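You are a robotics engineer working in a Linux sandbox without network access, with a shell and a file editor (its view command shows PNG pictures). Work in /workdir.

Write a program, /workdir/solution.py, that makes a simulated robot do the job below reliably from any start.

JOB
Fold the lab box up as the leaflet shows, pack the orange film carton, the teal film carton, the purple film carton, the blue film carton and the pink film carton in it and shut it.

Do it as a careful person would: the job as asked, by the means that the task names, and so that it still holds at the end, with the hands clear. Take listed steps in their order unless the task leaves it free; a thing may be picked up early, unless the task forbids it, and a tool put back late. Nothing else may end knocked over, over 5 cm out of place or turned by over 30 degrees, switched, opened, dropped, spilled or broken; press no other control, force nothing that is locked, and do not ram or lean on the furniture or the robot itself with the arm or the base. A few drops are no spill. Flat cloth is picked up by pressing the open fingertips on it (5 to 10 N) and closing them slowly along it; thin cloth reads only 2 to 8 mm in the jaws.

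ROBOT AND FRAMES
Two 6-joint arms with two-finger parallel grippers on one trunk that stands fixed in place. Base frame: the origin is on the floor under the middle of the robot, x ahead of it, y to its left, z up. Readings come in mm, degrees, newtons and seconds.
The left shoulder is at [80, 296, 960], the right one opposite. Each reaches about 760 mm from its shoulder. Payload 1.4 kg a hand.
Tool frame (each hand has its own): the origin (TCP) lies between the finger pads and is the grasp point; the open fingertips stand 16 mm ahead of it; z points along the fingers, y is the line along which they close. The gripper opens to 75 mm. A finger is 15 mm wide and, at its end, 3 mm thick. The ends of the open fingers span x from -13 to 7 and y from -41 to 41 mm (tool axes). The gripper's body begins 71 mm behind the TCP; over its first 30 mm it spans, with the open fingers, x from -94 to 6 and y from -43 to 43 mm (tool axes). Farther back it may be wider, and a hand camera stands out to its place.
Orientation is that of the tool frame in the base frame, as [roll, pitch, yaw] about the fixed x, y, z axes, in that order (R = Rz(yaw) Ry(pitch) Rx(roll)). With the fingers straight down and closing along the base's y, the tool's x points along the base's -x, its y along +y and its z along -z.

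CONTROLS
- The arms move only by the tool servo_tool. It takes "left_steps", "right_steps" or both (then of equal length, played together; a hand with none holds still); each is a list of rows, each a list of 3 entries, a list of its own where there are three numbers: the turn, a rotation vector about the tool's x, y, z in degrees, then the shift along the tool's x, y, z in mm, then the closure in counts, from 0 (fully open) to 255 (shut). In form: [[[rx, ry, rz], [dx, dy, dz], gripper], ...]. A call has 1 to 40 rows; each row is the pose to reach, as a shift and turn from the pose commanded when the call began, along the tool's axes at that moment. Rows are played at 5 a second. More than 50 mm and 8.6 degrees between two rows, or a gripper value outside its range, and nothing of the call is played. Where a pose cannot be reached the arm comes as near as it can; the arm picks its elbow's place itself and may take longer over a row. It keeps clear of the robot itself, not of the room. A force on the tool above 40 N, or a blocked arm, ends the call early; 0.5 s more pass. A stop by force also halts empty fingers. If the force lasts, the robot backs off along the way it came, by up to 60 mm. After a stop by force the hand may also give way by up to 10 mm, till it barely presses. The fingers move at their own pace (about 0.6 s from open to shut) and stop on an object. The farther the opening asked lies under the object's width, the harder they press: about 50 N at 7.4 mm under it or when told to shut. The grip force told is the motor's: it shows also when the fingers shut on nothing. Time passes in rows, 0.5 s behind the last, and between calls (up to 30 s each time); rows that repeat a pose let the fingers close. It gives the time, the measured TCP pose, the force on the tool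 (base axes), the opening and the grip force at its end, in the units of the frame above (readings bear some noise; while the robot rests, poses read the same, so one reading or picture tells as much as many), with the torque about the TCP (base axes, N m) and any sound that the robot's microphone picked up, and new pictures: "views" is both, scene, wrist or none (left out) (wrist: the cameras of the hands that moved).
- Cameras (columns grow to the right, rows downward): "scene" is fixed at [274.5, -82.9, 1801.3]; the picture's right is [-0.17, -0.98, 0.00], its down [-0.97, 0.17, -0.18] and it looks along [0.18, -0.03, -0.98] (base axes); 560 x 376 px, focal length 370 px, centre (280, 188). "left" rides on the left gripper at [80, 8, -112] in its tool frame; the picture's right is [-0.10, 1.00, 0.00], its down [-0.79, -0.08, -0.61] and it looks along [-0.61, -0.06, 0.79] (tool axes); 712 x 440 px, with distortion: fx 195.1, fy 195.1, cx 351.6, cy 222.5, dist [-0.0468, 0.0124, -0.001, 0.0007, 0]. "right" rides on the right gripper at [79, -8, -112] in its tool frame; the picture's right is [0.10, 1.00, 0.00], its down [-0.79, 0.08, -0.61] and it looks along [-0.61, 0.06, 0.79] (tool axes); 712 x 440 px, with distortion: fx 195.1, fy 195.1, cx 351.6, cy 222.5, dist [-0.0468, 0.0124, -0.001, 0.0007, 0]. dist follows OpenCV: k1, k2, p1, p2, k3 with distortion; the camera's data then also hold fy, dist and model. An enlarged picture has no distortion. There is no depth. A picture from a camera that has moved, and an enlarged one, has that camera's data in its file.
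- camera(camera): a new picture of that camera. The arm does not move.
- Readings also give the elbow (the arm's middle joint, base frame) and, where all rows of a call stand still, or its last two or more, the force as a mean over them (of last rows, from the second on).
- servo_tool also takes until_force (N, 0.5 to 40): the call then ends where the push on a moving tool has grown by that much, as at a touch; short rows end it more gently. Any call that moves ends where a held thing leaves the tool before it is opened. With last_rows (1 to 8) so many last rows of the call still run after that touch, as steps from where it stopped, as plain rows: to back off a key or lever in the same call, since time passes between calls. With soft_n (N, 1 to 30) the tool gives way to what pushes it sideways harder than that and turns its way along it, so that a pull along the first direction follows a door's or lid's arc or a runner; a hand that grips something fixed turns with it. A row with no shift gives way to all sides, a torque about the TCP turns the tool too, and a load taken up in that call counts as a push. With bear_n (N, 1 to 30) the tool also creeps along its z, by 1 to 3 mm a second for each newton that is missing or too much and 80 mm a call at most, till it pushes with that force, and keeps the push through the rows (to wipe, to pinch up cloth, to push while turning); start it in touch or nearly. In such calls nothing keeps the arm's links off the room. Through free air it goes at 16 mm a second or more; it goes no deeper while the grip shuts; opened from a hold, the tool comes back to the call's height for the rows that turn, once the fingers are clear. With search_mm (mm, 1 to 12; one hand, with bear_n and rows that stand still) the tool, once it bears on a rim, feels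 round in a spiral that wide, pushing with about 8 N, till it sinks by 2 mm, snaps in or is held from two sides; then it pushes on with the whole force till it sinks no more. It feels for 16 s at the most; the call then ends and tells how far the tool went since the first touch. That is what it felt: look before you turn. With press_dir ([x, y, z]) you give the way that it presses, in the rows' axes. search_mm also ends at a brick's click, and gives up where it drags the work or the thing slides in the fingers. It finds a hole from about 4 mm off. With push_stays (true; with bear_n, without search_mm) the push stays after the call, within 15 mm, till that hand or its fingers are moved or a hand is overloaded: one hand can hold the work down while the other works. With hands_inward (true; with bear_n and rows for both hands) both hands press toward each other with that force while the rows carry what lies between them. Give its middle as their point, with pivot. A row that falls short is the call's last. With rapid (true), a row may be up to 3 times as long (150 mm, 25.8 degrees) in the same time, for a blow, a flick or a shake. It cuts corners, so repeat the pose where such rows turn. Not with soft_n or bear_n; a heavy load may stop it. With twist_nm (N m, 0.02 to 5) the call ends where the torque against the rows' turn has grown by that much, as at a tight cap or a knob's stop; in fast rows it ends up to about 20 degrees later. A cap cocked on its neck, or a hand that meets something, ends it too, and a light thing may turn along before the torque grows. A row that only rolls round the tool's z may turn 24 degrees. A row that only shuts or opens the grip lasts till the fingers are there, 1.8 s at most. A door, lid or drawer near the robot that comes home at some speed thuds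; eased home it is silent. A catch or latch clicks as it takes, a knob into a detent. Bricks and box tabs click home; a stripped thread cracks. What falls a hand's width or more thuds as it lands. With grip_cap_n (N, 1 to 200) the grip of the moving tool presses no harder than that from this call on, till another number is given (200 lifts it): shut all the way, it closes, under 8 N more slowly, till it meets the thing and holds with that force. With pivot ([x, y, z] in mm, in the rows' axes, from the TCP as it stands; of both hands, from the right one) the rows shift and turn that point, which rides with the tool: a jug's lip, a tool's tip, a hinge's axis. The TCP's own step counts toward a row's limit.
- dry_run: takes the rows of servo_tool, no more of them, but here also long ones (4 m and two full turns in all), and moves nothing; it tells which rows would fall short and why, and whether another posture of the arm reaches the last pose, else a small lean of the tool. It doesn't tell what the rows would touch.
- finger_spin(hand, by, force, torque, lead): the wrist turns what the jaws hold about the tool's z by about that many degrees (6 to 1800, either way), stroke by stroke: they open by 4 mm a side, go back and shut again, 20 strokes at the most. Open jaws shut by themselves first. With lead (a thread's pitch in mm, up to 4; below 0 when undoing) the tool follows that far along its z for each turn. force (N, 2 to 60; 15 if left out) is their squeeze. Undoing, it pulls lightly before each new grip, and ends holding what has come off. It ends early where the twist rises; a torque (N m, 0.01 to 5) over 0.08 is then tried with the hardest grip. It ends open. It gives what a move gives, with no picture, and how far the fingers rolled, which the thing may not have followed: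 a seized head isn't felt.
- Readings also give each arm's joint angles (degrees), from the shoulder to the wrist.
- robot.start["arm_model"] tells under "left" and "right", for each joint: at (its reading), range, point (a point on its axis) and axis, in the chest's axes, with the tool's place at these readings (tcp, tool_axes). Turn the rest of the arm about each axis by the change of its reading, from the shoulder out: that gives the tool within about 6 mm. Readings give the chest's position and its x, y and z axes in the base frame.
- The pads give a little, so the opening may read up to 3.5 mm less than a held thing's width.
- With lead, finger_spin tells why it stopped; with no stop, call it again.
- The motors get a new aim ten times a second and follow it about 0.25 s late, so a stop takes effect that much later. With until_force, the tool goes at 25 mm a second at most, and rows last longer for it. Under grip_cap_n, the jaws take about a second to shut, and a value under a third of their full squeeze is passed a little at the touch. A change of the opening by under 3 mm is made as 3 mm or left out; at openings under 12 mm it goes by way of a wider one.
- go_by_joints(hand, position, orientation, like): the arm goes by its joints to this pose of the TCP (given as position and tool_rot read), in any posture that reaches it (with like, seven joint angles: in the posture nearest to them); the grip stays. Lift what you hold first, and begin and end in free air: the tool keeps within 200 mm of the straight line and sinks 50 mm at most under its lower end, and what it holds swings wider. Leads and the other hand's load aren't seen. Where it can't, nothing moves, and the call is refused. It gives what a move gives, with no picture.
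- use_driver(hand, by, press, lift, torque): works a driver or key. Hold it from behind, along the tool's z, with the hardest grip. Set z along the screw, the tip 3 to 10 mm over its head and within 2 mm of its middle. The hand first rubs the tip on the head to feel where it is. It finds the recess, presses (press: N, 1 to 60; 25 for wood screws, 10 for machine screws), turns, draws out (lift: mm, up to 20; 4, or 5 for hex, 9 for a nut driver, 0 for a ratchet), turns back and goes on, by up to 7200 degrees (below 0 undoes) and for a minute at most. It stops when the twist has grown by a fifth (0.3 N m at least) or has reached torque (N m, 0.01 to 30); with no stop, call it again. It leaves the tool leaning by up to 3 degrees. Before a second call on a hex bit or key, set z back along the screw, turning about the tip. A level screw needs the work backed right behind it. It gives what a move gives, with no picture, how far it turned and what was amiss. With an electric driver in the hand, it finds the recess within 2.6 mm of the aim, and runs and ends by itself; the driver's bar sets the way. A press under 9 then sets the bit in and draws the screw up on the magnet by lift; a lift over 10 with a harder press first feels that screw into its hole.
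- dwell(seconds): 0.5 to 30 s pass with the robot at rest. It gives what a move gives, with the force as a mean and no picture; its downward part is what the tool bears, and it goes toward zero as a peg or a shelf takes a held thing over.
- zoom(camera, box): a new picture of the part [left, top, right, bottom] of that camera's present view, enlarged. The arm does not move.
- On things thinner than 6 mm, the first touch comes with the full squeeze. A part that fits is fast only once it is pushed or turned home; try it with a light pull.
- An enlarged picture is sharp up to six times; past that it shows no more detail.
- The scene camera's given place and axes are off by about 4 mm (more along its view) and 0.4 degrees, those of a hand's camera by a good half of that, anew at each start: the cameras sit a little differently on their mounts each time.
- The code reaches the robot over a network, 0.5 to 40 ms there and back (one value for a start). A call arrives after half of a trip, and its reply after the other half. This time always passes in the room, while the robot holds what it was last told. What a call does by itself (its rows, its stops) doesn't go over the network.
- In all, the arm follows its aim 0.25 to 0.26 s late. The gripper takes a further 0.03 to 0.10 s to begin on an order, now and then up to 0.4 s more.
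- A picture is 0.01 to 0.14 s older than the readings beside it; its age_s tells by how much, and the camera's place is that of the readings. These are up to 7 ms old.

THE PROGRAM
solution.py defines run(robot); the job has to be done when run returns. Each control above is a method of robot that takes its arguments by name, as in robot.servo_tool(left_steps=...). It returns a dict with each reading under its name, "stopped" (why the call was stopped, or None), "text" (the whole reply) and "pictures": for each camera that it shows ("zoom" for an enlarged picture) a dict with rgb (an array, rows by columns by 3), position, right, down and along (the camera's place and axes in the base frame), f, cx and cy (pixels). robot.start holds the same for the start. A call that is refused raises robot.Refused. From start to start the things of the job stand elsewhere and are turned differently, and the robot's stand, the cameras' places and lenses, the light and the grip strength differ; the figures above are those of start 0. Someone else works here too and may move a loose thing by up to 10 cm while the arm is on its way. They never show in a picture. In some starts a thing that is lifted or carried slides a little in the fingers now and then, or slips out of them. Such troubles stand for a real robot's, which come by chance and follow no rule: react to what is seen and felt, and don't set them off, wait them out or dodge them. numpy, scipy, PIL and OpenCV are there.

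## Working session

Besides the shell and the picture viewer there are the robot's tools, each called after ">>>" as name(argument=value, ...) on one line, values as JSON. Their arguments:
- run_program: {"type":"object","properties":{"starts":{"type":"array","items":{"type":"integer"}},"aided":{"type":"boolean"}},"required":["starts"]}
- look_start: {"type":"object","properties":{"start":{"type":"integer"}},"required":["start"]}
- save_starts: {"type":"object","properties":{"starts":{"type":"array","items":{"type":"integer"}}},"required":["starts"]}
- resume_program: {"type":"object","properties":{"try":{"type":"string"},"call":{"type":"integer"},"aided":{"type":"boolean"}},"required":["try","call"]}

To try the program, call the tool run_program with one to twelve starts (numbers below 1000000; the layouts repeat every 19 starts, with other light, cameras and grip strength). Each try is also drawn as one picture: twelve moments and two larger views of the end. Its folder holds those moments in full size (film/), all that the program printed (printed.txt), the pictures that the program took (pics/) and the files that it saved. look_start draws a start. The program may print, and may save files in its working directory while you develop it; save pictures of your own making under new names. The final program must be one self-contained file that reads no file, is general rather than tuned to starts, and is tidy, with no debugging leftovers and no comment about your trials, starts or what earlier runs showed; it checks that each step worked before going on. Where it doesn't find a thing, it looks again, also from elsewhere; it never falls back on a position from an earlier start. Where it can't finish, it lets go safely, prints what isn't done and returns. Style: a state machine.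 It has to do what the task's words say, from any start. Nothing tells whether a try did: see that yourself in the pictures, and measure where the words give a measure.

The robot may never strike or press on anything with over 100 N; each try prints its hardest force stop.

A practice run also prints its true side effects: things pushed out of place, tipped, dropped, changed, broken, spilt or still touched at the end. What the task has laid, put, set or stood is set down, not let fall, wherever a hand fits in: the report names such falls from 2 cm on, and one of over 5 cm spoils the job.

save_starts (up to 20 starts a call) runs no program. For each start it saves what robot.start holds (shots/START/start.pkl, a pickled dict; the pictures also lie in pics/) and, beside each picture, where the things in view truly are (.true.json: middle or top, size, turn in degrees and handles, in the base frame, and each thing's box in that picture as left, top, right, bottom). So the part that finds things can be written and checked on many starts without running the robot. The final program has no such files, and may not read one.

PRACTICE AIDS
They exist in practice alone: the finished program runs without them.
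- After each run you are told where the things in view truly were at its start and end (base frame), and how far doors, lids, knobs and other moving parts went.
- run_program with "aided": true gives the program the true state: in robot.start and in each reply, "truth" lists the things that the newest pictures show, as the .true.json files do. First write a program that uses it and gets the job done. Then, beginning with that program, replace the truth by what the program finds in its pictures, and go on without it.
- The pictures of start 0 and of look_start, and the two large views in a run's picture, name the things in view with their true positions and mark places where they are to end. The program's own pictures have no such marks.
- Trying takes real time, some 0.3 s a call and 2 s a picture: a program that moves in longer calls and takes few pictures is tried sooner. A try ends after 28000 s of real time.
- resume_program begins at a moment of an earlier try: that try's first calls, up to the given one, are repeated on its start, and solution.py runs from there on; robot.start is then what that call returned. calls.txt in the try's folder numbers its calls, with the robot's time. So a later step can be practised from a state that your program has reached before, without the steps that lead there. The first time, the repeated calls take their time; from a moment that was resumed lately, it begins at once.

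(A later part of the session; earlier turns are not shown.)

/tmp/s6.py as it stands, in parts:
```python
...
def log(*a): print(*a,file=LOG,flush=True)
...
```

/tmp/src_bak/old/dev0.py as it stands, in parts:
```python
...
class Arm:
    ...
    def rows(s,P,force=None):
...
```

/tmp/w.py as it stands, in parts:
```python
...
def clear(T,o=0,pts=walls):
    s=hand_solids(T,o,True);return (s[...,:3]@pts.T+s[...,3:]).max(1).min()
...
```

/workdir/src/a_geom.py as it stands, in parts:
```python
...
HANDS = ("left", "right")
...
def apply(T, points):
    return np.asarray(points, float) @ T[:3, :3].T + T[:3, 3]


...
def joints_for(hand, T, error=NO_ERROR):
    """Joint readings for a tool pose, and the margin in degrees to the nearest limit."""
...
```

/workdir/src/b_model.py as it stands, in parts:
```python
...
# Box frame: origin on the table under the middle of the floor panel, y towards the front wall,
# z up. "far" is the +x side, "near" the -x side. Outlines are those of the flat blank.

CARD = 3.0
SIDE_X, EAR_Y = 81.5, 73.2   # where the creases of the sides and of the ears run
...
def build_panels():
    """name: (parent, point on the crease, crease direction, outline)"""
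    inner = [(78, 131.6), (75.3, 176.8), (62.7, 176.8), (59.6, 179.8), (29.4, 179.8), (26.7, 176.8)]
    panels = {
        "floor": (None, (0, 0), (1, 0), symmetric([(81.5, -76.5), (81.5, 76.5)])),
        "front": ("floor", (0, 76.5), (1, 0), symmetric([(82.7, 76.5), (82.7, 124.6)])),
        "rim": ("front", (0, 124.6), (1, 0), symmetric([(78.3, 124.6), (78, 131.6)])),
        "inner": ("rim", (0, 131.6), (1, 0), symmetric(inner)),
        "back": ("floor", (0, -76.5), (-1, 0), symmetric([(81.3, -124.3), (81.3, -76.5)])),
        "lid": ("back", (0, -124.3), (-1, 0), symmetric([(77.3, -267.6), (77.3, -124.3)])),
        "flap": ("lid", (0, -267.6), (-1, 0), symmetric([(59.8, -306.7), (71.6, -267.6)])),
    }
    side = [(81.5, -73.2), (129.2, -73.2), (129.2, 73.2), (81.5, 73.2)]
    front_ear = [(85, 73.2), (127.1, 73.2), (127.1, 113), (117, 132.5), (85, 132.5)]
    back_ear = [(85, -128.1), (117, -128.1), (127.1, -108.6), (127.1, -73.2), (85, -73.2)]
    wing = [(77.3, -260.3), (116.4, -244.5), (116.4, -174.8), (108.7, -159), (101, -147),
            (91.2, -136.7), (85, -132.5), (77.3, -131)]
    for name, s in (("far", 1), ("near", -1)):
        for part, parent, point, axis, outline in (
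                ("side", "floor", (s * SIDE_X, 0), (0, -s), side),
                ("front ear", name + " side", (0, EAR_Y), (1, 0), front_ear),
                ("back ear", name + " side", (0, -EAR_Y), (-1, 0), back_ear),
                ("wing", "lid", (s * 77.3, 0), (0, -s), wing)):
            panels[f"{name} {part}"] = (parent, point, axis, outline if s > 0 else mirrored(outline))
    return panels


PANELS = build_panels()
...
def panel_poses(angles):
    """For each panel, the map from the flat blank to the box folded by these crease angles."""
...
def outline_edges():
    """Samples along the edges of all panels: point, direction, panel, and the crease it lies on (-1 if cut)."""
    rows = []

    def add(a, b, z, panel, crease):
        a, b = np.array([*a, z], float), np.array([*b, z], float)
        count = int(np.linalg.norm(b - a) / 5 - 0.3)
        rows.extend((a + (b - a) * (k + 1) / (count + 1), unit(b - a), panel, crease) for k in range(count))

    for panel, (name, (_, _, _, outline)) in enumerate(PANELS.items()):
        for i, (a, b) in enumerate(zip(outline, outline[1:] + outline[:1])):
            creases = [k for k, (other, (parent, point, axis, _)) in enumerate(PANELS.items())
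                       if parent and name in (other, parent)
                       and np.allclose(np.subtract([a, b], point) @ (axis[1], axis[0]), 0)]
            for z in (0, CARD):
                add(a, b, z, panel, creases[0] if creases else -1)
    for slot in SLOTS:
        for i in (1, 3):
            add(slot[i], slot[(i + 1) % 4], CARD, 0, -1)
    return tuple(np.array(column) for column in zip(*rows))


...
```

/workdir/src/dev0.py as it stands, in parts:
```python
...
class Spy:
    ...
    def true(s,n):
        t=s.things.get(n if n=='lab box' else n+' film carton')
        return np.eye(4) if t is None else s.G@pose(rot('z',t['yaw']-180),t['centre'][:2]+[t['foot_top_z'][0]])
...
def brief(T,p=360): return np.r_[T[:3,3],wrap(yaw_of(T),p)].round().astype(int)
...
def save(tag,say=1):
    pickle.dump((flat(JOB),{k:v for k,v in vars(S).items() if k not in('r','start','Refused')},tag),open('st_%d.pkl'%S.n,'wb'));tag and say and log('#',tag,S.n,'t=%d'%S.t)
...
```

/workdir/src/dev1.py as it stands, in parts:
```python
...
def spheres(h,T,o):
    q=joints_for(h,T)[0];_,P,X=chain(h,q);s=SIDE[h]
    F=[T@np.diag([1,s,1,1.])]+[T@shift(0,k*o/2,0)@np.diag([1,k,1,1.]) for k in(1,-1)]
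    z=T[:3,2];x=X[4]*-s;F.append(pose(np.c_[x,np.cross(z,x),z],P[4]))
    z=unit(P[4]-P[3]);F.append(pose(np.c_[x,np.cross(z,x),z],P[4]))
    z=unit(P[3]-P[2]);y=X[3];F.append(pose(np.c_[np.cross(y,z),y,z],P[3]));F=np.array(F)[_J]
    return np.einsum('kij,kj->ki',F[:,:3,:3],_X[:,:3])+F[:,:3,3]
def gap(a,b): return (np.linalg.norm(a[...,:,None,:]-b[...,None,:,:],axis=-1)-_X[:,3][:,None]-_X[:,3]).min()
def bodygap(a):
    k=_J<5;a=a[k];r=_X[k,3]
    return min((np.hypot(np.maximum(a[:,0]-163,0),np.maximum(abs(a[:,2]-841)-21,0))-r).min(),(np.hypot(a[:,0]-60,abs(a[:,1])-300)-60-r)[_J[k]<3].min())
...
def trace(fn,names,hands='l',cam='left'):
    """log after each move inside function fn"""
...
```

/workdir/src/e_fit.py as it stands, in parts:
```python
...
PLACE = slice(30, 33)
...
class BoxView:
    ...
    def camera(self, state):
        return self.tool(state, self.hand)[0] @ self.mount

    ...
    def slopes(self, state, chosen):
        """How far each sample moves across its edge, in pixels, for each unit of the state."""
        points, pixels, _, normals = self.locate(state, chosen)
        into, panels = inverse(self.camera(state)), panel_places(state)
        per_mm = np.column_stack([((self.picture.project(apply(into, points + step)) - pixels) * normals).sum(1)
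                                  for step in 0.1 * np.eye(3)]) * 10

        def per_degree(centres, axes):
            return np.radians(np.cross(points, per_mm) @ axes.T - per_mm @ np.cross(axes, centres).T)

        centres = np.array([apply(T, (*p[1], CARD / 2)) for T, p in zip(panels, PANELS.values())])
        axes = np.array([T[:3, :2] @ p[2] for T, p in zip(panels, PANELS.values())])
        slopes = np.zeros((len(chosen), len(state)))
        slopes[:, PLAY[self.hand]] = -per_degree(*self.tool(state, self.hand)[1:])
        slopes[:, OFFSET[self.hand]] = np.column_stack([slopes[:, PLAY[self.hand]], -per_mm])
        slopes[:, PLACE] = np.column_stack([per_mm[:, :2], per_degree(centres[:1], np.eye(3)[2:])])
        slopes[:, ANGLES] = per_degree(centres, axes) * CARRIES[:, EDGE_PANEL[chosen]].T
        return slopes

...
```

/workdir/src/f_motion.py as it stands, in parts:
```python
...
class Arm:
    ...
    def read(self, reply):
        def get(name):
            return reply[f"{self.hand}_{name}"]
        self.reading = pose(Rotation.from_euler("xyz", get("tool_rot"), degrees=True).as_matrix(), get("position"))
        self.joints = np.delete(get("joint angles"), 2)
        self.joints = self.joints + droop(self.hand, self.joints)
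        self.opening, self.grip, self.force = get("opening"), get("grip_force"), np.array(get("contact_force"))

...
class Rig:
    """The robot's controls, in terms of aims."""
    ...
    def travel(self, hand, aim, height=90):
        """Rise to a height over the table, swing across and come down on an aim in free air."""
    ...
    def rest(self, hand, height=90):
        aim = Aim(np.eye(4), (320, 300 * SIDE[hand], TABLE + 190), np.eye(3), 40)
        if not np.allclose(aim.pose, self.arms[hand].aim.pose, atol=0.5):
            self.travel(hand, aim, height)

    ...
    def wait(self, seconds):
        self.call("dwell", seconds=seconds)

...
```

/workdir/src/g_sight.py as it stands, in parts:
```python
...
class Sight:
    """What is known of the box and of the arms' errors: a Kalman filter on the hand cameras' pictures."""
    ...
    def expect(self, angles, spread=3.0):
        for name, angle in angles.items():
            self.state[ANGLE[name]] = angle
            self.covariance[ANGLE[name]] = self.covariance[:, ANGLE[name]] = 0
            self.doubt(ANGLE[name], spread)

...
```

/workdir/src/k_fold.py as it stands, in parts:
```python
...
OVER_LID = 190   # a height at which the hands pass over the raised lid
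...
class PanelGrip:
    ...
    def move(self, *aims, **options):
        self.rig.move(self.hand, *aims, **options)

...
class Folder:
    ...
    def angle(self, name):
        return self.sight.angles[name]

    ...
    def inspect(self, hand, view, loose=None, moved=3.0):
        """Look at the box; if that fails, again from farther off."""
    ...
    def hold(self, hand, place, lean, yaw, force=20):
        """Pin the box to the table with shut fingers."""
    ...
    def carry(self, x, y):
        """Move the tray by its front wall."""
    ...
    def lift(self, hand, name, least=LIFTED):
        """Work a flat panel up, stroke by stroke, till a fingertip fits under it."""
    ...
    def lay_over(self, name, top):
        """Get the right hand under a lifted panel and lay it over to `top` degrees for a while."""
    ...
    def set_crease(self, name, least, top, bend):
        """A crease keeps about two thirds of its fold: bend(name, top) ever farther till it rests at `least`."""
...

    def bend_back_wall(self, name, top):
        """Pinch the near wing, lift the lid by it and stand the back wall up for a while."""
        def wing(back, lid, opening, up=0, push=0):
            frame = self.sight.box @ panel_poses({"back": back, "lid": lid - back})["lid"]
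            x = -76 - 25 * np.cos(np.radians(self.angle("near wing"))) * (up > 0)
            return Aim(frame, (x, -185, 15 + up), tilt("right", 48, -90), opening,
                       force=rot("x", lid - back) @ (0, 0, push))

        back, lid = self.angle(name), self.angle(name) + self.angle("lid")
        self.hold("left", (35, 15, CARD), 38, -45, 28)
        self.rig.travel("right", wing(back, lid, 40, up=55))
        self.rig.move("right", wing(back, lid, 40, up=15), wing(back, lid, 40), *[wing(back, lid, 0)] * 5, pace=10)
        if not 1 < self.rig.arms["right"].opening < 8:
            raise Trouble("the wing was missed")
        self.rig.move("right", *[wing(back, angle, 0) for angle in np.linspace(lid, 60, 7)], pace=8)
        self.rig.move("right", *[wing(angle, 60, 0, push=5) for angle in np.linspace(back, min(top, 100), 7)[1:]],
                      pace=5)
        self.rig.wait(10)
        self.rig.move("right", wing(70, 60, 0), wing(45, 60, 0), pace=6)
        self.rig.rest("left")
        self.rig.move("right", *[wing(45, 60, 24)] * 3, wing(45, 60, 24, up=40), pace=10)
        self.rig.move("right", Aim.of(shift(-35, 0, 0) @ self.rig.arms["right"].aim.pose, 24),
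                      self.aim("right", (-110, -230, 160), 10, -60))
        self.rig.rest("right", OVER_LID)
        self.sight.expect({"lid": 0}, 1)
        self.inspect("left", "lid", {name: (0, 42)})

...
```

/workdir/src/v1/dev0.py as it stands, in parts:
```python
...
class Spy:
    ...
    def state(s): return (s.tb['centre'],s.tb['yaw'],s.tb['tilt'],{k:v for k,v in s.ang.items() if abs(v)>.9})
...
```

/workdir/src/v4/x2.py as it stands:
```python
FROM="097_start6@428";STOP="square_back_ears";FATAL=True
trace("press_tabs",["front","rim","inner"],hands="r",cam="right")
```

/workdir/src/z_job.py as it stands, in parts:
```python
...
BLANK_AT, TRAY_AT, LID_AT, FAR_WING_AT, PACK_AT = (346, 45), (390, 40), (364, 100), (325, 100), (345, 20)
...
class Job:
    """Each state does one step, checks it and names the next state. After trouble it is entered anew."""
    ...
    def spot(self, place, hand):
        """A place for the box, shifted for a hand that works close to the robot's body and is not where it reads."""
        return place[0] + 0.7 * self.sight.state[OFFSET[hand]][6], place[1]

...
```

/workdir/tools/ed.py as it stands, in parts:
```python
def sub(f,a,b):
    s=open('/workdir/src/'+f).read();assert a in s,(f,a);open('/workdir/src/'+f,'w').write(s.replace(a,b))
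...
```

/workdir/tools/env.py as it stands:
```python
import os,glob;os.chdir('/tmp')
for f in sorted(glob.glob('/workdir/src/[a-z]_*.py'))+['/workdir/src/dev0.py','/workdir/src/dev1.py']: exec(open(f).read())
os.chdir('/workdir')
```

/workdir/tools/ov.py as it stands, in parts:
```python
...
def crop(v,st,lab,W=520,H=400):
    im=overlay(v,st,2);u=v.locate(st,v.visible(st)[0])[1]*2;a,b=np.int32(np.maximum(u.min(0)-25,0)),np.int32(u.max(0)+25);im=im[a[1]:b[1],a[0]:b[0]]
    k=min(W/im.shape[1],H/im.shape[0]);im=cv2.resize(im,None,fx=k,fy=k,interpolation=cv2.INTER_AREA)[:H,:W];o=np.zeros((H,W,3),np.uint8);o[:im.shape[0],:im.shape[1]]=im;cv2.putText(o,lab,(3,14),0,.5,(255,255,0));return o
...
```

```bash
cd /workdir && ls runs/002_start0 runs/002_start0/* | head -30; ls pics start0/pics | head -30; python3 - <<'EOF'
import glob,os,json,numpy as np
from PIL import Image
# pictures whose camera is farthest ahead and looks ahead
c=[]
for p in glob.glob('runs/143_start*/pics/*.json'):
    j=json.load(open(p))
    if 'zoom' in p: continue
    c.append((j['along'][0]*300+j['position'][0]-abs(j['position'][1])*0.7,p,np.round(j['position']),np.round(j['along'],2)))
c.sort(key=lambda x:-x[0])
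for x in c[:8]: print(x)
EOF
```

```text
runs/002_start0/calls.txt
runs/002_start0/film.png
runs/002_start0/printed.txt
runs/002_start0/solution.py

runs/002_start0:
calls.txt
film.png
printed.txt
solution.py
pics:

start0/pics:
000_left.json
000_left.png
000_right.json
000_right.png
000_scene.json
000_scene.png
(718.0, 'runs/143_start266/pics/142_left.json', array([480.,  56., 880.]), array([ 0.92, -0.  , -0.38]))
(715.1800000000001, 'runs/143_start269/pics/202_left.json', array([482.,  50., 895.]), array([ 0.9,  0.2, -0.4]))
(697.57, 'runs/143_start266/pics/132_left.json', array([454.,  49., 890.]), array([ 0.93, -0.02, -0.37]))
(692.04, 'runs/143_start269/pics/193_left.json', array([454.,  43., 895.]), array([ 0.89,  0.18, -0.41]))
(673.48, 'runs/143_start265/pics/107_left.json', array([432.,  10., 859.]), array([ 0.83, -0.51, -0.24]))
(668.39, 'runs/143_start268/pics/144_left.json', array([493., 101., 870.]), array([ 0.82, -0.51, -0.26]))
(668.0, 'runs/143_start268/pics/163_left.json', array([424.,  26., 884.]), array([ 0.87,  0.2 , -0.45]))
(657.59, 'runs/143_start266/pics/159_right.json', array([ 564., -252.,  852.]), array([ 0.9 ,  0.42, -0.11]))
```

```bash
cd /workdir && python3 - <<'EOF'
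import numpy as np
from PIL import Image
o=[]
for p in ('runs/143_start269/pics/202_left.png','runs/143_start266/pics/142_left.png'):
    im=Image.open(p).convert('RGB').rotate(180).crop((150,130,560,440)).resize((820,620),Image.LANCZOS)
    o.append(np.asarray(im))
Image.fromarray(np.hstack(o)).save('view/leaf.png')
EOF
```

```text
(no output)
```

View /workdir/view/leaf.png

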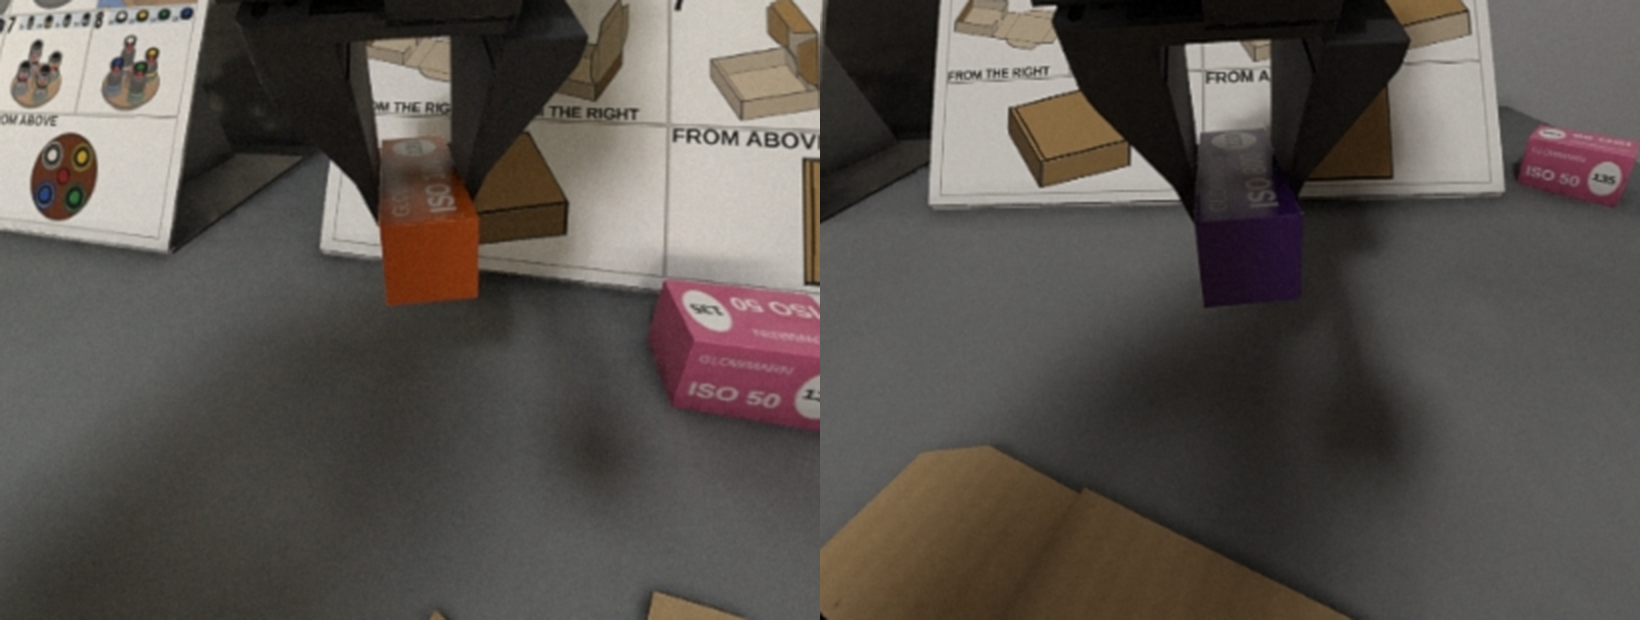

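```bash
cd /workdir && mkdir -p src/v5 && cp src/[a-z]_*.py src/v5/ && cat src/dev0.py src/dev1.py src/x2.py; cat tools/ed.py; ./sm 142 | cut -c1-330
```

```text
import pickle, time, sys, os, traceback, copy
np.set_printoptions(precision=1,suppress=True,linewidth=200)
LOG=open('log.txt','w');VERB=0;STOP=FROM=None;FATAL=True;PICKS=30
def log(*a): print(*a,file=LOG,flush=True)
NAMES={'left side':'far side','right side':'near side','front wall':'front','wall top':'rim','inner wall':'inner','back wall':'back','lid flap':'flap','lid':'lid','left lid wing':'far wing','right lid wing':'near wing','left front ear':'far front ear','right front ear':'near front ear','left back ear':'far back ear','right back ear':'near back ear'}
def ab(n): return n if ' ' not in n else ''.join(w[0] for w in n.split()).upper()
class Spy:
    def __init__(s,robot): s.r=robot;s.start=robot.start;s.Refused=robot.Refused;s.n=0;s.t=0;s.ang={};s.things={};s.seen=[];s.G=np.eye(4);s.note(robot.start)
    def note(s,r):
        s.t=r.get('time_s',s.t)
        if r.get('truth'): s.seen=[NAMES[t['name'][8:]] for t in r['truth'] if t['name'][8:] in NAMES]
        for t in r.get('truth',[]):
            s.things[t['name']]=t
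            if t['name'][8:] in NAMES: s.ang[NAMES[t['name'][8:]]]=t['now']
    def true(s,n):
        t=s.things.get(n if n=='lab box' else n+' film carton')
        return np.eye(4) if t is None else s.G@pose(rot('z',t['yaw']-180),t['centre'][:2]+[t['foot_top_z'][0]])
    def __getattr__(s,f):
        def call(**k):
            r=getattr(s.r,f)(**k);s.n+=1;s.note(r)
            for l in r['text'].split('\n'):
                if not l.startswith(('stops so','time','left_','right_','chest','left joints','right joints')) and f not in('camera','zoom','dry_run'): log('  TEXT',s.n,l.replace('the commanded pose is now the measured one','CPM').replace(', approached as far as the arm can','')[:170],where())
            return r
        return call
def where(tb=None): return '>'.join(f.name for f in (tb or traceback.extract_stack()) if f.name not in('_run_module_as_main','_run_code','_run_module_code','run_path','run','<module>','<genexpr>','move_together','play','call','w','where','<lambda>','main','move','dplay'))[-70:]
def brief(T,p=360): return np.r_[T[:3,3],wrap(yaw_of(T),p)].round().astype(int)
def wrapm(cls,name,after=None,before=None):
    f=getattr(cls,name)
    def w(self,*a,**k):
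        if before: before(self,*a,**k)
        r=f(self,*a,**k)
        if after: after(self,r,*a,**k)
        return r
    setattr(cls,name,w)
def flat(o):
    if isinstance(o,(Job,Rig,Sight,Folder,Packer,Arm,Aim,TableMap)): return ('OBJ',type(o).__name__,{k:flat(v) for k,v in vars(o).items() if k not in('robot','last') and not(k in('rig','sight') and not isinstance(o,Job))})
    return {k:flat(v) for k,v in o.items()} if isinstance(o,dict) else o
def unflat(o):
    if isinstance(o,tuple) and len(o)==3 and isinstance(o[0],str) and o[0]=='OBJ':
        c=globals()[o[1]];x=c.__new__(c);vars(x).update({k:unflat(v) for k,v in o[2].items()});return x
    return {k:unflat(v) for k,v in o.items()} if isinstance(o,dict) else o
def save(tag,say=1):
    pickle.dump((flat(JOB),{k:v for k,v in vars(S).items() if k not in('r','start','Refused')},tag),open('st_%d.pkl'%S.n,'wb'));tag and say and log('#',tag,S.n,'t=%d'%S.t)
def restore(f,robot):
    global S,JOB
    j,s,tag=pickle.load(open(f,'rb'));S=Spy(robot);vars(S).update(s);JOB=unflat(j);JOB.rig.robot=S
    for o in(JOB.sight,JOB.folder,JOB.packer): o.rig=JOB.rig
    JOB.folder.sight=JOB.packer.sight=JOB.sight;return tag
class Halt(Exception): pass
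def overlay(view,state,k=2):
    im=cv2.resize(np.clip(255*(view.picture.rgb/np.percentile(view.picture.rgb,98))**.7,0,255).astype(np.uint8),None,fx=k,fy=k,interpolation=cv2.INTER_CUBIC)
    e=view.visible(state)
    if len(e[0]):
        u=view.locate(state,e[0])[1];g=view.strength(state,e,np.array([0.]))[:,0]
        for p,o,v in zip(u,e[1],g): cv2.circle(im,tuple(np.int32(((p+.5)*k-.5)*8)),7,((0,255,0) if o else (0,200,255)) if v>.4 else ((255,0,0) if o else (0,0,255)),-1,cv2.LINE_AA,3)
    return im
def packpic(p): return {**vars(p),'rgb':cv2.imencode('.png',p.rgb.astype(np.uint8))[1]}
def loadpic(d): p=Picture.__new__(Picture);vars(p).update(d);p.rgb=np.float32(cv2.imdecode(p.rgb,1));return p
def load_look(f):
    import types
    d=pickle.load(open(f,'rb'))
    return BoxView(loadpic(d['p']),d['hand'],{h:types.SimpleNamespace(joints=q,opening=o,mount=d['mount']) for h,(q,o) in d['postures'].items()}),d
def instrument():
    pre={}
    def b(self,hand,*a,**k): pre.update(prior=self.state.copy(),cov=self.covariance.copy(),old=dict(self.postures),args=(a,k))
    def a(self,ok,hand,loose=None,*a,**k):
        view,state=self.last;loose=loose or {}
        pickle.dump(dict(pre,pic=0,p=packpic(view.picture),hand=hand,mount=view.mount,postures=view.postures,state=state,ang=dict(S.ang),seen=S.seen,things=S.things,G=S.G,where=where()),open('look_%d.pkl'%S.n,'wb'))
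        g,n=view.agreement(state);d=brief(inverse(S.true('lab box'))@on_table(*state[PLACE]))[[0,1,3]]*bool(S.things)
        bad=['%s %.0f/%s'%(ab(k),state[ANGLE[k]],'%.0f'%S.ang[k] if k in S.seen else '?') for k in PANELS if k in loose or k in S.seen and abs(state[ANGLE[k]]-S.ang[k])>6 and k not in('rim','inner')]
        if VERB or bad or g<.7 or not ok or (abs(d).max()>6 and 'survey' not in where()): log('  look',S.n,hand[0],'' if ok else 'NO','%.2f'%g,n,d if abs(d).max()>3 else '',*bad)
    wrapm(Sight,'look',a,b)
    def enter(name):
        def f(self):
            if name=='clear_space' and S.things and np.allclose(S.G,np.eye(4)): log(' box',(brief(self.sight.box)-brief(S.true('lab box')))[[0,1,3]],*[(brief(T)-brief(S.true(n)))[:2] for n,T in self.packer.cartons.items()]);S.G=shift(0,0,1e-3)
            save(name) if name!=pre.get('st') else save(name,0);pre['st']=name
            if name==STOP: raise Halt
        return f
    for n in 'clear_space place_blank fold_sides fold_ears roll_front_wall seat_tabs square_back_ears crease_lid raise_back_wall pack shut check_lid'.split(): wrapm(Job,n,None,enter(n))
    def tr(self):
        e=sys.exc_info()[1];log('TROUBLE',S.n,e,where(traceback.extract_tb(e.__traceback__)) if e else '')
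        if FATAL: raise Halt
    wrapm(Job,'withdraw',None,tr)
    wrapm(Folder,'lay_over',None,lambda s,n,t:log(' lay',ab(n),round(t)))
    wrapm(Folder,'swing_ear',None,lambda s,n,t:log(' ear',ab(n),round(t)))
    wrapm(Packer,'pick',lambda s,r,n,g:not r and log('  -> no','%.1f'%s.rig.arms[g.hand].opening),lambda s,n,g:log(' pick',S.n,n,g.hand[0],'cost',g.cost,brief(s.cartons[n])))
    wrapm(Packer,'pull',lambda s,r,n,*a:log('  ->',brief(s.cartons[n],180),brief(S.true(n),180)),lambda s,n,h,t,w:log(' drag',S.n,n,brief(s.cartons[n],180),w.round(),'pitch %.0f'%np.degrees(np.arccos(-t[2,2]))))
    def put(s,r,h,n,held,lo,fin):
        if S.things: S.camera(camera=h)
        e=brief(inverse(fin)@S.true(n),180)*bool(S.things)
        if not r or abs(e).max()>6: log('  put',S.n,r,brief(fin),e)
    wrapm(Packer,'put',put)
    def ih(s,r,h,n,held):
        a=s.rig.arms[h];pickle.dump(dict(p=packpic(pre['pic']),mount=a.mount,name=n,held=held,tool=a.pose,true=S.true(n),t=S.things.get(n+' film carton'),opening=a.opening),open('hand_%d.pkl'%S.n,'wb'))
        D=inverse(held)@r;e=brief(inverse(a.pose@r)@S.true(n),180)*bool(S.things)
        if abs(e).max()>7 or abs(D[:3,3]).max()>5 or S.things and S.things[n+' film carton']['tilt']>4: log('  held',S.n,D[:3,3],turn_of(D[:3,:3]).round(),*((brief(inverse(a.pose@r)@S.true(n),180),S.things[n+' film carton']['tilt']) if S.things else ()))
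    def cv(s,r,h):
        a=s.rig.arms[h];pickle.dump(dict(p=packpic(r[0]),camera=r[1],tool=a.pose,opening=a.opening,things=S.things,G=S.G,cartons=s.cartons,where=where(),state=s.sight.state),open('cam_%d.pkl'%S.n,'wb'))
    wrapm(Packer,'camera_view',cv)
    wrapm(Packer,'search',None,lambda s,*n:s.lost and not n and log(' search',*s.lost))
    def sj(s,h,o,rows=4,**k):
        if k.get('grip_cap_n')==8: log(' -> z%.0f,%.0f'%(tip_height(s.arms[h].aim.pose,s.arms[h].opening),(s.arms[h].pose-s.arms[h].aim.pose)[2,3]))
    wrapm(Rig,'set_jaws',None,sj)
    def cap(s,*a):
        pre['picks']=pre.get('picks',0)+1
        if pre['picks']>PICKS: raise Halt
    wrapm(Packer,'approach',None,cap)
    wrapm(Rig,'picture',lambda s,r,c:pre.update(pic=r));wrapm(Packer,'in_hand',ih)
def run(robot):
    global S,JOB
    import glob;instrument()
    try:
        if not FROM: S=Spy(robot);JOB=Job(S);JOB.run()
        else:
            f='/workdir/runs/%s/st_%s.pkl'%tuple(FROM.split('@'));tag=restore(f,robot);JOB.rig.wait(.5);go(tag)
    except Halt: pass
    except Exception as e: log('CRASH',repr(e)[:300],[(f.name,f.lineno) for f in traceback.extract_tb(e.__traceback__)][1:])
    if S.things: S.camera(camera='scene')
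    log('END',S.n,'t=%d'%S.t,*['%s %.0f'%(ab(k),v) for k,v in S.ang.items() if abs(v)>2])
def go(tag): JOB.run(tag)
_S=pickle.load(open('/workdir/view/col.pkl','rb'))[0];_S[1]=(0,-44,0,-110,27);_S[:,4]=np.maximum(_S[:,4],2)
_I=_S[:,0].astype(int);_d=np.flatnonzero(_I==1);_J=np.r_[_I,_I[_d]+1];_X=_S[np.r_[np.arange(len(_I)),_d],1:]
def spheres(h,T,o):
    q=joints_for(h,T)[0];_,P,X=chain(h,q);s=SIDE[h]
    F=[T@np.diag([1,s,1,1.])]+[T@shift(0,k*o/2,0)@np.diag([1,k,1,1.]) for k in(1,-1)]
    z=T[:3,2];x=X[4]*-s;F.append(pose(np.c_[x,np.cross(z,x),z],P[4]))
    z=unit(P[4]-P[3]);F.append(pose(np.c_[x,np.cross(z,x),z],P[4]))
    z=unit(P[3]-P[2]);y=X[3];F.append(pose(np.c_[np.cross(y,z),y,z],P[3]));F=np.array(F)[_J]
    return np.einsum('kij,kj->ki',F[:,:3,:3],_X[:,:3])+F[:,:3,3]
def gap(a,b): return (np.linalg.norm(a[...,:,None,:]-b[...,None,:,:],axis=-1)-_X[:,3][:,None]-_X[:,3]).min()
def bodygap(a):
    k=_J<5;a=a[k];r=_X[k,3]
    return min((np.hypot(np.maximum(a[:,0]-163,0),np.maximum(abs(a[:,2]-841)-21,0))-r).min(),(np.hypot(a[:,0]-60,abs(a[:,1])-300)-60-r)[_J[k]<3].min())
def loaded(h,T,F,at=(0,0,16)):
    q=joints_for(h,T)[0];U,pts,axs=chain(h,q);return forward(h,q+np.degrees(np.cross(axs,apply(U,at)-pts)@np.array(F)/1000/STIFFNESS))
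def lowgap(a): return (a[:,2]-_X[:,3]-740)[(_J==0)|(_J>2)].min()

def check(B,L,R):
    """L,R: lists of (T in box frame, opening, force in box frame)"""
    out=[];S={}
    for h,P in zip(HANDS,(L,R)):
        Ts=[(U,o) for T,o,F in P for U in (B@T,loaded(h,B@T,B[:3,:3]@np.array(F,float)))]
        S[h]=np.array([spheres(h,U,o) for U,o in Ts])
        out+=[h[0],round(min(joints_for(h,U)[1] for U,o in Ts)),round(min(bodygap(a) for a in S[h])),round(min(lowgap(a) for a in S[h][::2]))]
    return out+['gap',round(gap(S['left'][:,None],S['right'][None]))]
_play=Rig.play
def dplay(self,rows,options):
    worst={}
    for row in rows[::2]+rows[-1:]:
        for k in (0,1):
            Ts={h:((row[h][0] if k else row[h][1].pose),row[h][1].opening) if h in row else ((a.command if k else a.pose),a.opening) for h,a in self.arms.items()}
            Sp={h:spheres(h,*Ts[h]) for h in HANDS}
            v={'gap':gap(*Sp.values())-8,'body':min(bodygap(Sp[h]) for h in row)-5,'joint':min(joints_for(h,Ts[h][0],NO_ERROR if k else self.arms[h].error)[1] for h in row)-2,'low':99 if k else min(lowgap(Sp[h]) for h in row)-15}
            for n in v: worst[n]=min(worst.get(n,99),v[n])
    bad={n:round(v) for n,v in worst.items() if v<(-7 if n=='gap' else -1)}
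    if bad: log('  TIGHT',S.n+1,bad,where())
    return _play(self,rows,options)
Rig.play=dplay
def trace(fn,names,hands='l',cam='left'):
    """log after each move inside function fn"""
    def a(rig,r,*a,**k):
        w=where()
        if not any(f in w for f in fn.split()) or 'travel' in w: return
        S.camera(camera=cam);B=inverse(S.true('lab box'));o=[]
        for h in HANDS:
            if h[0] in hands: m=rig.arms[h];o+=[h[0],apply(B@m.aim.pose,m.aim.at).round().astype(int),apply(B@m.pose,m.aim.at).round().astype(int),'o%.0f'%m.opening,m.force.round().astype(int)]
        save(None);log('  ',S.n,[round(S.ang[n]) if n in S.seen else None for n in names],*o,brief(S.true('lab box'))[[0,1,3]])
    wrapm(Rig,'move_together',a)
def go(tag):
    f,rig=JOB.folder,JOB.rig;JOB.sight.locked={}
    def show(t):
        S.camera(camera='scene');S.camera(camera='left');m=rig.arms['left'];B=inverse(S.true('lab box'))
        log(t,[S.ang[n] for n in('front','rim','inner')],'rim' in S.seen,apply(B@m.pose,TIP).round(),m.force.round(),brief(S.true('lab box')),S.things['lab box']['tilt'])
    rig.rest('left');rig.rest('right');show('start')
    for p,lean,yaw,F in (((0,60,46),45,0,33),((0,68,49),10,0,30),((35,8,3),38,-45,28),((35,15,3),38,-45,28),((35,22,3),38,-45,28)):
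        try: f.hold('left',p,lean,yaw,F)
        except Trouble as t: log('stop')
        show((p,lean,F));rig.wait(10);show(' waited')
        f.inspect('left','front');show(' off')
def sub(f,a,b):
    s=open('/workdir/src/'+f).read();assert a in s,(f,a);open('/workdir/src/'+f,'w').write(s.replace(a,b))
def cut(f,a,z,b):
    s=open('/workdir/src/'+f).read();i=s.index(a);j=s.index(z,i+1) if z else len(s);open('/workdir/src/'+f,'w').write(s[:i]+b+s[j:])
142_247 #clear@66 pickx2 F40:put>set_jaws TROUBLE@106( put>set_jaws) pickx2 dragx2 #place@171 #sides@193 #ears@325 #roll@385 click,click:clasp #seat@441 #square@452 #crease@469 #raise@676 #pack@717 pickx5 putT #shut@839 #check@870 END@879 lid93 rim92
142_249 #clear@66 pickx6 dragx2 #place@218 #sides@241 #ears@372 #roll@432 click,click:clasp #seat@489 #square@500 #crease@525 #raise@718 #pack@759 pickx5 putT #shut@878 ~lid #check@911 END@920 lid95 rim93
142_250 #clear@66 pickx4 #place@156 #sides@179 #ears@318 #roll@378 LEFT:roll_front click,click:clasp #seat@434 #square@445 #crease@470 #raise@676 #pack@717 pickx5 #shut@835 #check@866 END@875 lid95 rim85
142_251 #clear@66 pickx5 putT #place@176 #sides@199 F40:stroke #ears@332 #roll@392 click,click:clasp #seat@448 #square@459 #crease@484 #raise@695 #pack@736 pickx5 #shut@854 #check@885 END@894 lid95 rim93
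142_252 #clear@66 pickx5 #place@174 #sides@185 #ears@317 #roll@377 LEFT:roll_front click,click:clasp #seat@433 #square@444 #crease@469 #raise@676 #pack@717 pickx5 #shut@862 #check@893 END@902 lid95 rim93
142_253 #clear@66 pickx4 no #place@135 #sides@168 F40:stroke TROUBLE@171( stroke) ~NS #ears@317 ~NS #roll@377 ~FFE ~NFE TROUBLE@454(the tabs do not hold roll_front_wall) click,click:clasp #seat@500 #square@511 #crease@536 #raise@749 #pack@790 pickx5 #shut@906 #check@935 END@944 lid95 rim94
142_254 #clear@66 pickx4 drag #place@164 #sides@186 #ears@318 #roll@378 click,click:clasp #seat@434 #square@445 #crease@470 #raise@675 #pack@716 pickx6 no #shut@840 #check@869 END@878 lid94 rim93
142_255 #clear@66 pickx5 #place@177 #sides@188 #ears@331 #roll@391 click,click:clasp #seat@445 #square@456 #crease@481 #raise@687 #pack@728 pickx5 #shut@849 #check@880 END@889 lid94 rim93
142_256 #clear@66 pickx4 #place@149 #sides@172 F40:stroke ~FSx2 #ears@305 #roll@365 LEFT:roll_front click,click:clasp #seat@424 #square@435 #crease@460 #raise@666 #pack@707 pickx5 #shut@822 #check@853 END@862 lid94 rim93
142_257 #clear@66 pickx6 #place@189 #sides@222 #ears@376 #roll@433 LEFT:roll_front click,click:clasp #seat@488 #square@499 #crease@524 #raise@729 #pack@770 pickx5 #shut@891 #check@922 END@931 lid95 rim92
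142_258 #clear@66 pickx7 drag putT #place@225 #sides@248 #ears@409 #roll@469 LEFT:roll_front click,click:press_tabs #seat@538 #square@549 #crease@574 #raise@777 #pack@818 pickx5 #shut@936 #check@963 END@972 lid95 rim95
142_259 #clear@66 pickx6 nox2 putT #place@168 #sides@191 #ears@322 #roll@382 click,click:clasp #seat@438 #square@449 #crease@474 #raise@677 #pack@718 pickx5 #shut@837 #check@868 END@877 lid95 rim93
```

```bash
cd /workdir && ./lg 142_start250 6000 crease_lid | head -c 3500; echo; cat tools/dry.py | head -60; cat tools/pm.py | head -30
```

```text
== 142_start250
# crease_lid 470 flap 11/13; flap 26/27; flap 37/37; NW 8/12; NW 26/26; NW 38/37; >112 flap 55/56; >121 flap 63/63; >149 NW 92/93; FW 10/13;
TEXT 643 row 10 (right): LEFT crease_lid>lift>stroke FW 20/21; FW 32/32; >155 FW 99/96;
# raise_back_wall 676 back 38/?;
# pack 717 717 orange l c0 [544 176 -90]; -> z5,-1 741 teal l c0 [448 284 -90]; -> z6,-3 FBE 91/85; 762 purple r c0 [549 -157 -77]; -> z2,-3
look 778 r 0.87 114 NBE 91/85
held 779 [5.1 0. 0. ] [0. 0. 0.] [-5 2 -5 0] 3 789 blue r c0 [436 -316 45]; -> z17,-2 812 pink r c0 [544 -244 -90]; -> z17,-5
# shut 835 lid 61/59 flap 66/?; lid 67/66 flap 68/64; lid 66/64 flap 69/64; lid 83/82 flap 108/103; lid 81/83 flap 73/92; lid 81/83 flap 74/92;
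# check_lid 866 back 84/? lid 98/95 flap 55/85; lid 96/95 flap 65/85;
END 875 t=1923 back 88 lid 95 FBE 90 FW 95 NBE 90 NFE 90 FS 89 NW 89 NS 90 flap 85 rim 85 front 89 inner 94 FFE 90

exec(open('/workdir/tools/env.py').read())
import types
LAY=pickle.load(open('view/layouts.pkl','rb'));FULL=sys.argv[1]=='full'
seen={};LOW=[]
def log(*a):
    if a[0]=='  TIGHT':
        for n,v in a[2].items(): seen.setdefault(a[3],{})[n]=min(v,seen.get(a[3],{}).get(n,0))
def setarm(a,T,o): a.joints=joints_for(a.hand,T)[0];a.reading=T;a.opening=max(o,HELD[0]);a.grip=30
HELD=[2.5]
HP=np.array([(x,y,z) for x,y,z in FINGER]);HP=np.array([a+(b-a)*s for a in HP for b in HP for s in(0,.25,.5)])
PP=np.array([(x,y,z) for x in(-94,14) for y in(-56,56) for z in range(-58,-160,-8)]+[(112,y,z) for y in(-24,24) for z in(-100,-120,-145)])
def _play(self,rows,options):
    for row in rows:
        for h,(T,aim) in row.items():
            if FULL:
                P=apply(aim.pose,np.vstack([PP]+[(HP+(0,aim.opening/2,0))*(1,s,1) for s in(1,-1)]))
                if PHASE[0]: LOW.append(P[P[:,2]<783])
            if any(f.name=='travel' for f in traceback.extract_stack()) and any_inside(hand_solids(aim.pose,aim.opening,True),edge_points(JOB.sight.state),1) and apply(aim.pose,TIP)[2]>770: seen.setdefault(where(),{})['BOX']=1
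    for h,(T,aim) in rows[-1].items():
        a=self.arms[h];a.command,a.aim=T,aim;setarm(a,shift(0,0,max(0,-1-tip_height(aim.pose,aim.opening)))@aim.pose,aim.opening)
    if options.get('grip_cap_n')==12: self.clicks+=1
    if 'grip_cap_n' in options: HELD[0]=33 if options['grip_cap_n']<12 else 2.5;a.opening=max(aim.opening,HELD[0])
Rig.call=lambda *a,**k:{'stopped':None,'text':''}
def look(self,hand,loose=None,*a,**k):
    w=where()
    for n in loose or {}:
        self.state[ANGLE[n]]=min(self.angles[n]+14,40) if 'lift>' in w else {'flap':62,'back':33,'lid':0 if 'bend' in w else 65,'inner':7}.get(n,90)
    return True
Sight.look=look;Packer.check_box=lambda *a:0
Packer.camera_view=lambda *a:(0,0);Packer.in_hand=lambda s,h,n,held:held
def sightings(p,c,n): return [(1,JOB.packer.cartons[n])]
PHASE=[0];S=types.SimpleNamespace(n=0)
wrapm(Job,'fold_sides',None,lambda s:PHASE.__setitem__(0,1));wrapm(Job,'pack',None,lambda s:PHASE.__setitem__(0,0))
wrapm(Packer,'pick',None,lambda s,n,g:out.append('%s:%s%d'%(n[:2],g.hand[0],g.cost)));wrapm(Packer,'pull',None,lambda s,n,h,t,w:out.append('DRAG %s%s'%(n[:2],w[:2].round())))
def wd(self): out.append('TROUBLE %s'%sys.exc_info()[1]);raise Halt
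Job.withdraw=wd
if not FULL:
    def skip(self):
        self.sight.state[PLACE]=*PACK_AT,0;self.sight.state[ANGLES]=90;self.sight.expect({'floor':0,'back':33,'lid':0,'flap':62});out.append('|')
        for h in HANDS: self.rig.arms[h].aim=Aim(np.eye(4),(320,300*SIDE[h],930),np.eye(3),40);self.rig.arms[h].command=self.rig.arms[h].aim.pose;setarm(self.rig.arms[h],self.rig.arms[h].aim.pose,40)
        return 'pack'
    Job.fold_sides=skip;Job.shut=lambda s:'done'
_print=print
for s in map(int,sys.argv[2:] or range(19)):
    R=types.SimpleNamespace(start=pickle.load(open('shots/%d/start.pkl'%s,'rb')));JOB=Job(R);L=LAY[s];out=[];t0=time.time()
    for h in HANDS: a=JOB.rig.arms[h];setarm(a,pose(DOWN,(320,300*SIDE[h],946)),40);a.forget_command()
    JOB.sight.state[PLACE]=*L['lab box'][0][:2],wrap(L['lab box'][1]-180)
    JOB.packer.cartons={n:on_table(*L[n+' film carton'][0][:2],L[n+' film carton'][1]) for n in CARTONS}
    f=glob.glob('view/table_%d.pkl'%s);C=np.array([T[:2,3] for T in JOB.packer.cartons.values()])
    JOB.packer.table=types.SimpleNamespace(**pickle.load(open(f[0],'rb'))) if f else types.SimpleNamespace(obstacles=np.zeros((0,3)),free=(GRID[...,0]>250)&(GRID[...,0]<max(585,np.sort(C[:,0])[-2]+20))&(GRID[...,1]<375)&(GRID[...,1]>min(-250,C[:,1].min()-20)))
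    JOB.packer.table.top=GRID[...,0]>250;print=lambda *a:None
    try: JOB.run('clear_space')
    except Halt: pass
    print=_print;print(s,*out,'%.0fs'%(time.time()-t0))
    for k,v in seen.items(): print('    ',k,v)
    seen.clear()
if FULL:
    P=np.vstack(LOW)
    print([(y,*np.percentile(P[abs(P[:,1]-y)<20,0],(0,100)).astype(int).tolist()) for y in range(-400,440,40) if (abs(P[:,1]-y)<20).any()],P[:,1].min(),P[:,1].max())
import sys,cv2,glob,numpy as np
# pm.py run a b [cols] : montage of program pictures a..b (python slice)
fs=sorted(glob.glob('/workdir/runs/%s/pics/*.png'%sys.argv[1].replace('_','_start')),key=lambda f:int(f.split('/')[-1].split('_')[0]))[int(sys.argv[2]):int(sys.argv[3]) or None]
c=int(sys.argv[4]) if len(sys.argv)>4 else 3;ims=[]
for f in fs:
    im=cv2.imread(f).astype(float);im=np.uint8(np.clip(255*(im/np.percentile(im,98))**.7,0,255))[40:400,130:580].copy();cv2.putText(im,f.split('/')[-1][:-4],(5,20),0,.6,(0,255,255),2);ims.append(im)
while len(ims)%c: ims.append(ims[0]*0)
cv2.imwrite('/workdir/view/m.png',np.vstack([np.hstack(ims[i:i+c]) for i in range(0,len(ims),c)]))
```

```bash
cd /workdir && cat tools/env.py; cat > tools/t6.py <<'EOF'
exec(open('/workdir/tools/env.py').read())
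import types
R=types.SimpleNamespace(start=pickle.load(open('shots/0/start.pkl','rb')));JOB=Job(R);S=types.SimpleNamespace(n=0)
def setarm(a,T,o): a.joints=joints_for(a.hand,T)[0];a.reading=T;a.opening=o;a.grip=30
W={}
def play(self,rows,options):
    for row in rows:
        for k in (0,1):
            Ts={h:((row[h][0] if k else row[h][1].pose),row[h][1].opening) if h in row else ((a.command if k else a.pose),a.opening) for h,a in self.arms.items()}
            Sp={h:spheres(h,*Ts[h]) for h in HANDS}
            v={'gap':gap(*Sp.values()),'body':min(bodygap(Sp[h]) for h in row),'joint':min(joints_for(h,Ts[h][0])[1] for h in row)}
            for n in v: W[n]=round(min(W.get(n,99),v[n]))
    for h,(T,aim) in rows[-1].items():
        a=self.arms[h];a.command,a.aim=T,aim;setarm(a,aim.pose,aim.opening)
Rig.play=play;Rig.call=lambda *a,**k:{'stopped':None,'text':''};Sight.look=lambda *a,**k:True
f=JOB.folder
for x in (315,325,335,345,355,364,375):
    JOB.sight.state[PLACE]=x,100,0;o=[]
    for n in('flap','near wing','far wing'):
        JOB.sight.expect({n:35});JOB.rig.rest('right');f.hold('left',(0,-150,3),35,-20);W.clear();f.lay_over(n,155 if 'wing' in n else 121);o.append((n,*W.values()))
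    print(x,o)
EOF
python3 tools/t6.py
```

```text
import os,glob;os.chdir('/tmp')
for f in sorted(glob.glob('/workdir/src/[a-z]_*.py'))+['/workdir/src/dev0.py','/workdir/src/dev1.py']: exec(open(f).read())
os.chdir('/workdir')
315 [('flap', 84, 39, 20), ('near wing', 66, -6, 12), ('far wing', 30, 98, 19)]
325 [('flap', 84, 49, 19), ('near wing', 66, -6, 14), ('far wing', 31, 96, 19)]
335 [('flap', 84, 59, 19), ('near wing', 66, -6, 16), ('far wing', 32, 96, 19)]
345 [('flap', 84, 69, 19), ('near wing', 66, -2, 18), ('far wing', 32, 96, 19)]
355 [('flap', 84, 79, 19), ('near wing', 66, 8, 19), ('far wing', 33, 96, 19)]
364 [('flap', 84, 88, 19), ('near wing', 66, 17, 19), ('far wing', 34, 96, 19)]
375 [('flap', 84, 92, 19), ('near wing', 66, 28, 19), ('far wing', 35, 96, 19)]
```

```bash
cd /workdir && python3 - <<'EOF'
exec(open('/workdir/tools/ed.py').read())
sub('b_model.py','''"floor": (None, (0, 0), (1, 0),''','''"floor": (None, (0, -76.5), (1, 0),''')
sub('b_model.py','''"back": ("floor", (0, -76.5)''','''"back": (None, (0, -76.5)''')
sub('b_model.py','''Outlines are those of the flat blank.
''','''Outlines are those of the flat blank.
# The box can rock on the crease between its floor and its back wall: the angles of these two are to the table.
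''')
sub('b_model.py','''if parent and name in (other, parent)''','''if other != "floor" and name in (other, parent or "floor")''')
sub('e_fit.py','''per_degree(centres[:1], np.eye(3)[2:])''','''per_degree([state[PLACE]], np.eye(3)[2:])''')
sub('k_fold.py','''    def bend_back_wall(self''','''    def under_lid(self, back, lid, y, push=0, off=0):
        """The right hand's fingertips on the outside of the back wall, the lid or the flap, at y of the blank."""
        name = next(name for name in ("flap", "lid", "back") if y < PANELS[name][1][1])
        panel = panel_poses({"back": back, "lid": lid, "flap": self.angle("flap")})[name]
        return self.aim("right", apply(panel, (0, y, 0)) - (0, off, 0), 55, 0, 0, (0, 3, 16), panel[:3, 2] * push)

    def stand_back_wall(self, name, top):
        """Lift the lid by its flap's edge, run the fingertips down it and push the back wall up for a while."""
        way = np.array([(0, 0, -286, 0), (12, 8, -281, 0), (25, 16, -274, 0), (38, 22, -250, 0), (50, 18, -195, 0),
                        (64, 6, -140, 0), (72, 0, -116, 2), (90, 0, -116, 4)], float)
        self.hold("left", (35, 15, CARD), 38, -45, 28)
        self.rig.travel("right", self.aim("right", (0, -325, 60), 55))
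        self.rig.move("right", self.under_lid(*way[0], off=35), self.under_lid(*way[0]), pace=6)
        for a, b in zip(way, way[1:]):
            self.rig.move("right", *[self.under_lid(*point) for point in np.linspace(a, b, 5)[1:]], pace=6)
        self.rig.wait(10)
        self.rig.move("right", *[self.aim("right", (0, y, z), 55) for y, z in ((-100, 30), (-160, 25))], pace=6)
        self.rig.move("right", *[self.aim("right", (0, y, z), 55) for y, z in ((-275, 45), (-325, 100))], pace=10)
        self.rig.rest("right", OVER_LID)
        self.inspect("left", "lid", {name: (0, 50)})

    def rock(self, slopes, press):
        """Lead the left hand's fingertips along with the lid as it goes through these slopes."""
        self.rig.move("left", *[self.aim("left", apply(panel_poses({"back": slope})["lid"], (0, -150, CARD)), 35, -20)
                                for slope in slopes], pace=5)

    def bend_back_wall(self''')
EOF
cat > src/x2.py <<'EOF'
def go(tag):
    f,rig,sight=JOB.folder,JOB.rig,JOB.sight
    def show(t):
        S.camera(camera='scene');S.camera(camera='left');S.camera(camera='right')
        log(t,S.n,[S.ang[n] for n in('back','lid','flap','near wing','far wing')],brief(S.true('lab box')),S.things['lab box']['tilt'])
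    for place,names in ((FAR_WING_AT,['far wing']),(LID_AT,['near wing','flap'])):
        f.carry(*JOB.spot(place,'right'));rig.rest('left');f.inspect('right','flap')
        for n in names: f.lift('right',n)
    rig.rest('right');save('x')
    trace('stand_back_wall',('back','lid','flap'),'r','right')
    f.stand_back_wall('back',90);show('stood');save('y')
    b=f.angle('back')
    rig.travel('left',f.aim('left',apply(panel_poses({"back": b+25})["lid"], (0, -150, CARD)),35,-20))
    f.rock(np.linspace(b+25,0,8),0)
    rig.move('left',*[f.aim('left',(0,-150,3),35,-20,force=(0,0,-20))]*2,pace=6);show('pinned')
    sight.expect({'back':0,'lid':0},1)
    f.inspect('right','flap',{'floor':(0,45)},8);show('seen');save('z')
    for p in (("flap", 58, 112), ("near wing", 86, 149),("far wing", 91, 155)):
        f.set_crease(*p,f.lay_over);show(p[0])
    rig.rest('right',OVER_LID)
    f.rock(np.linspace(0,60,8),0);show('let go');save('w')
EOF
./mk 'FROM="142_start250@470";VERB=1' x2
```

```text
(no output)
```

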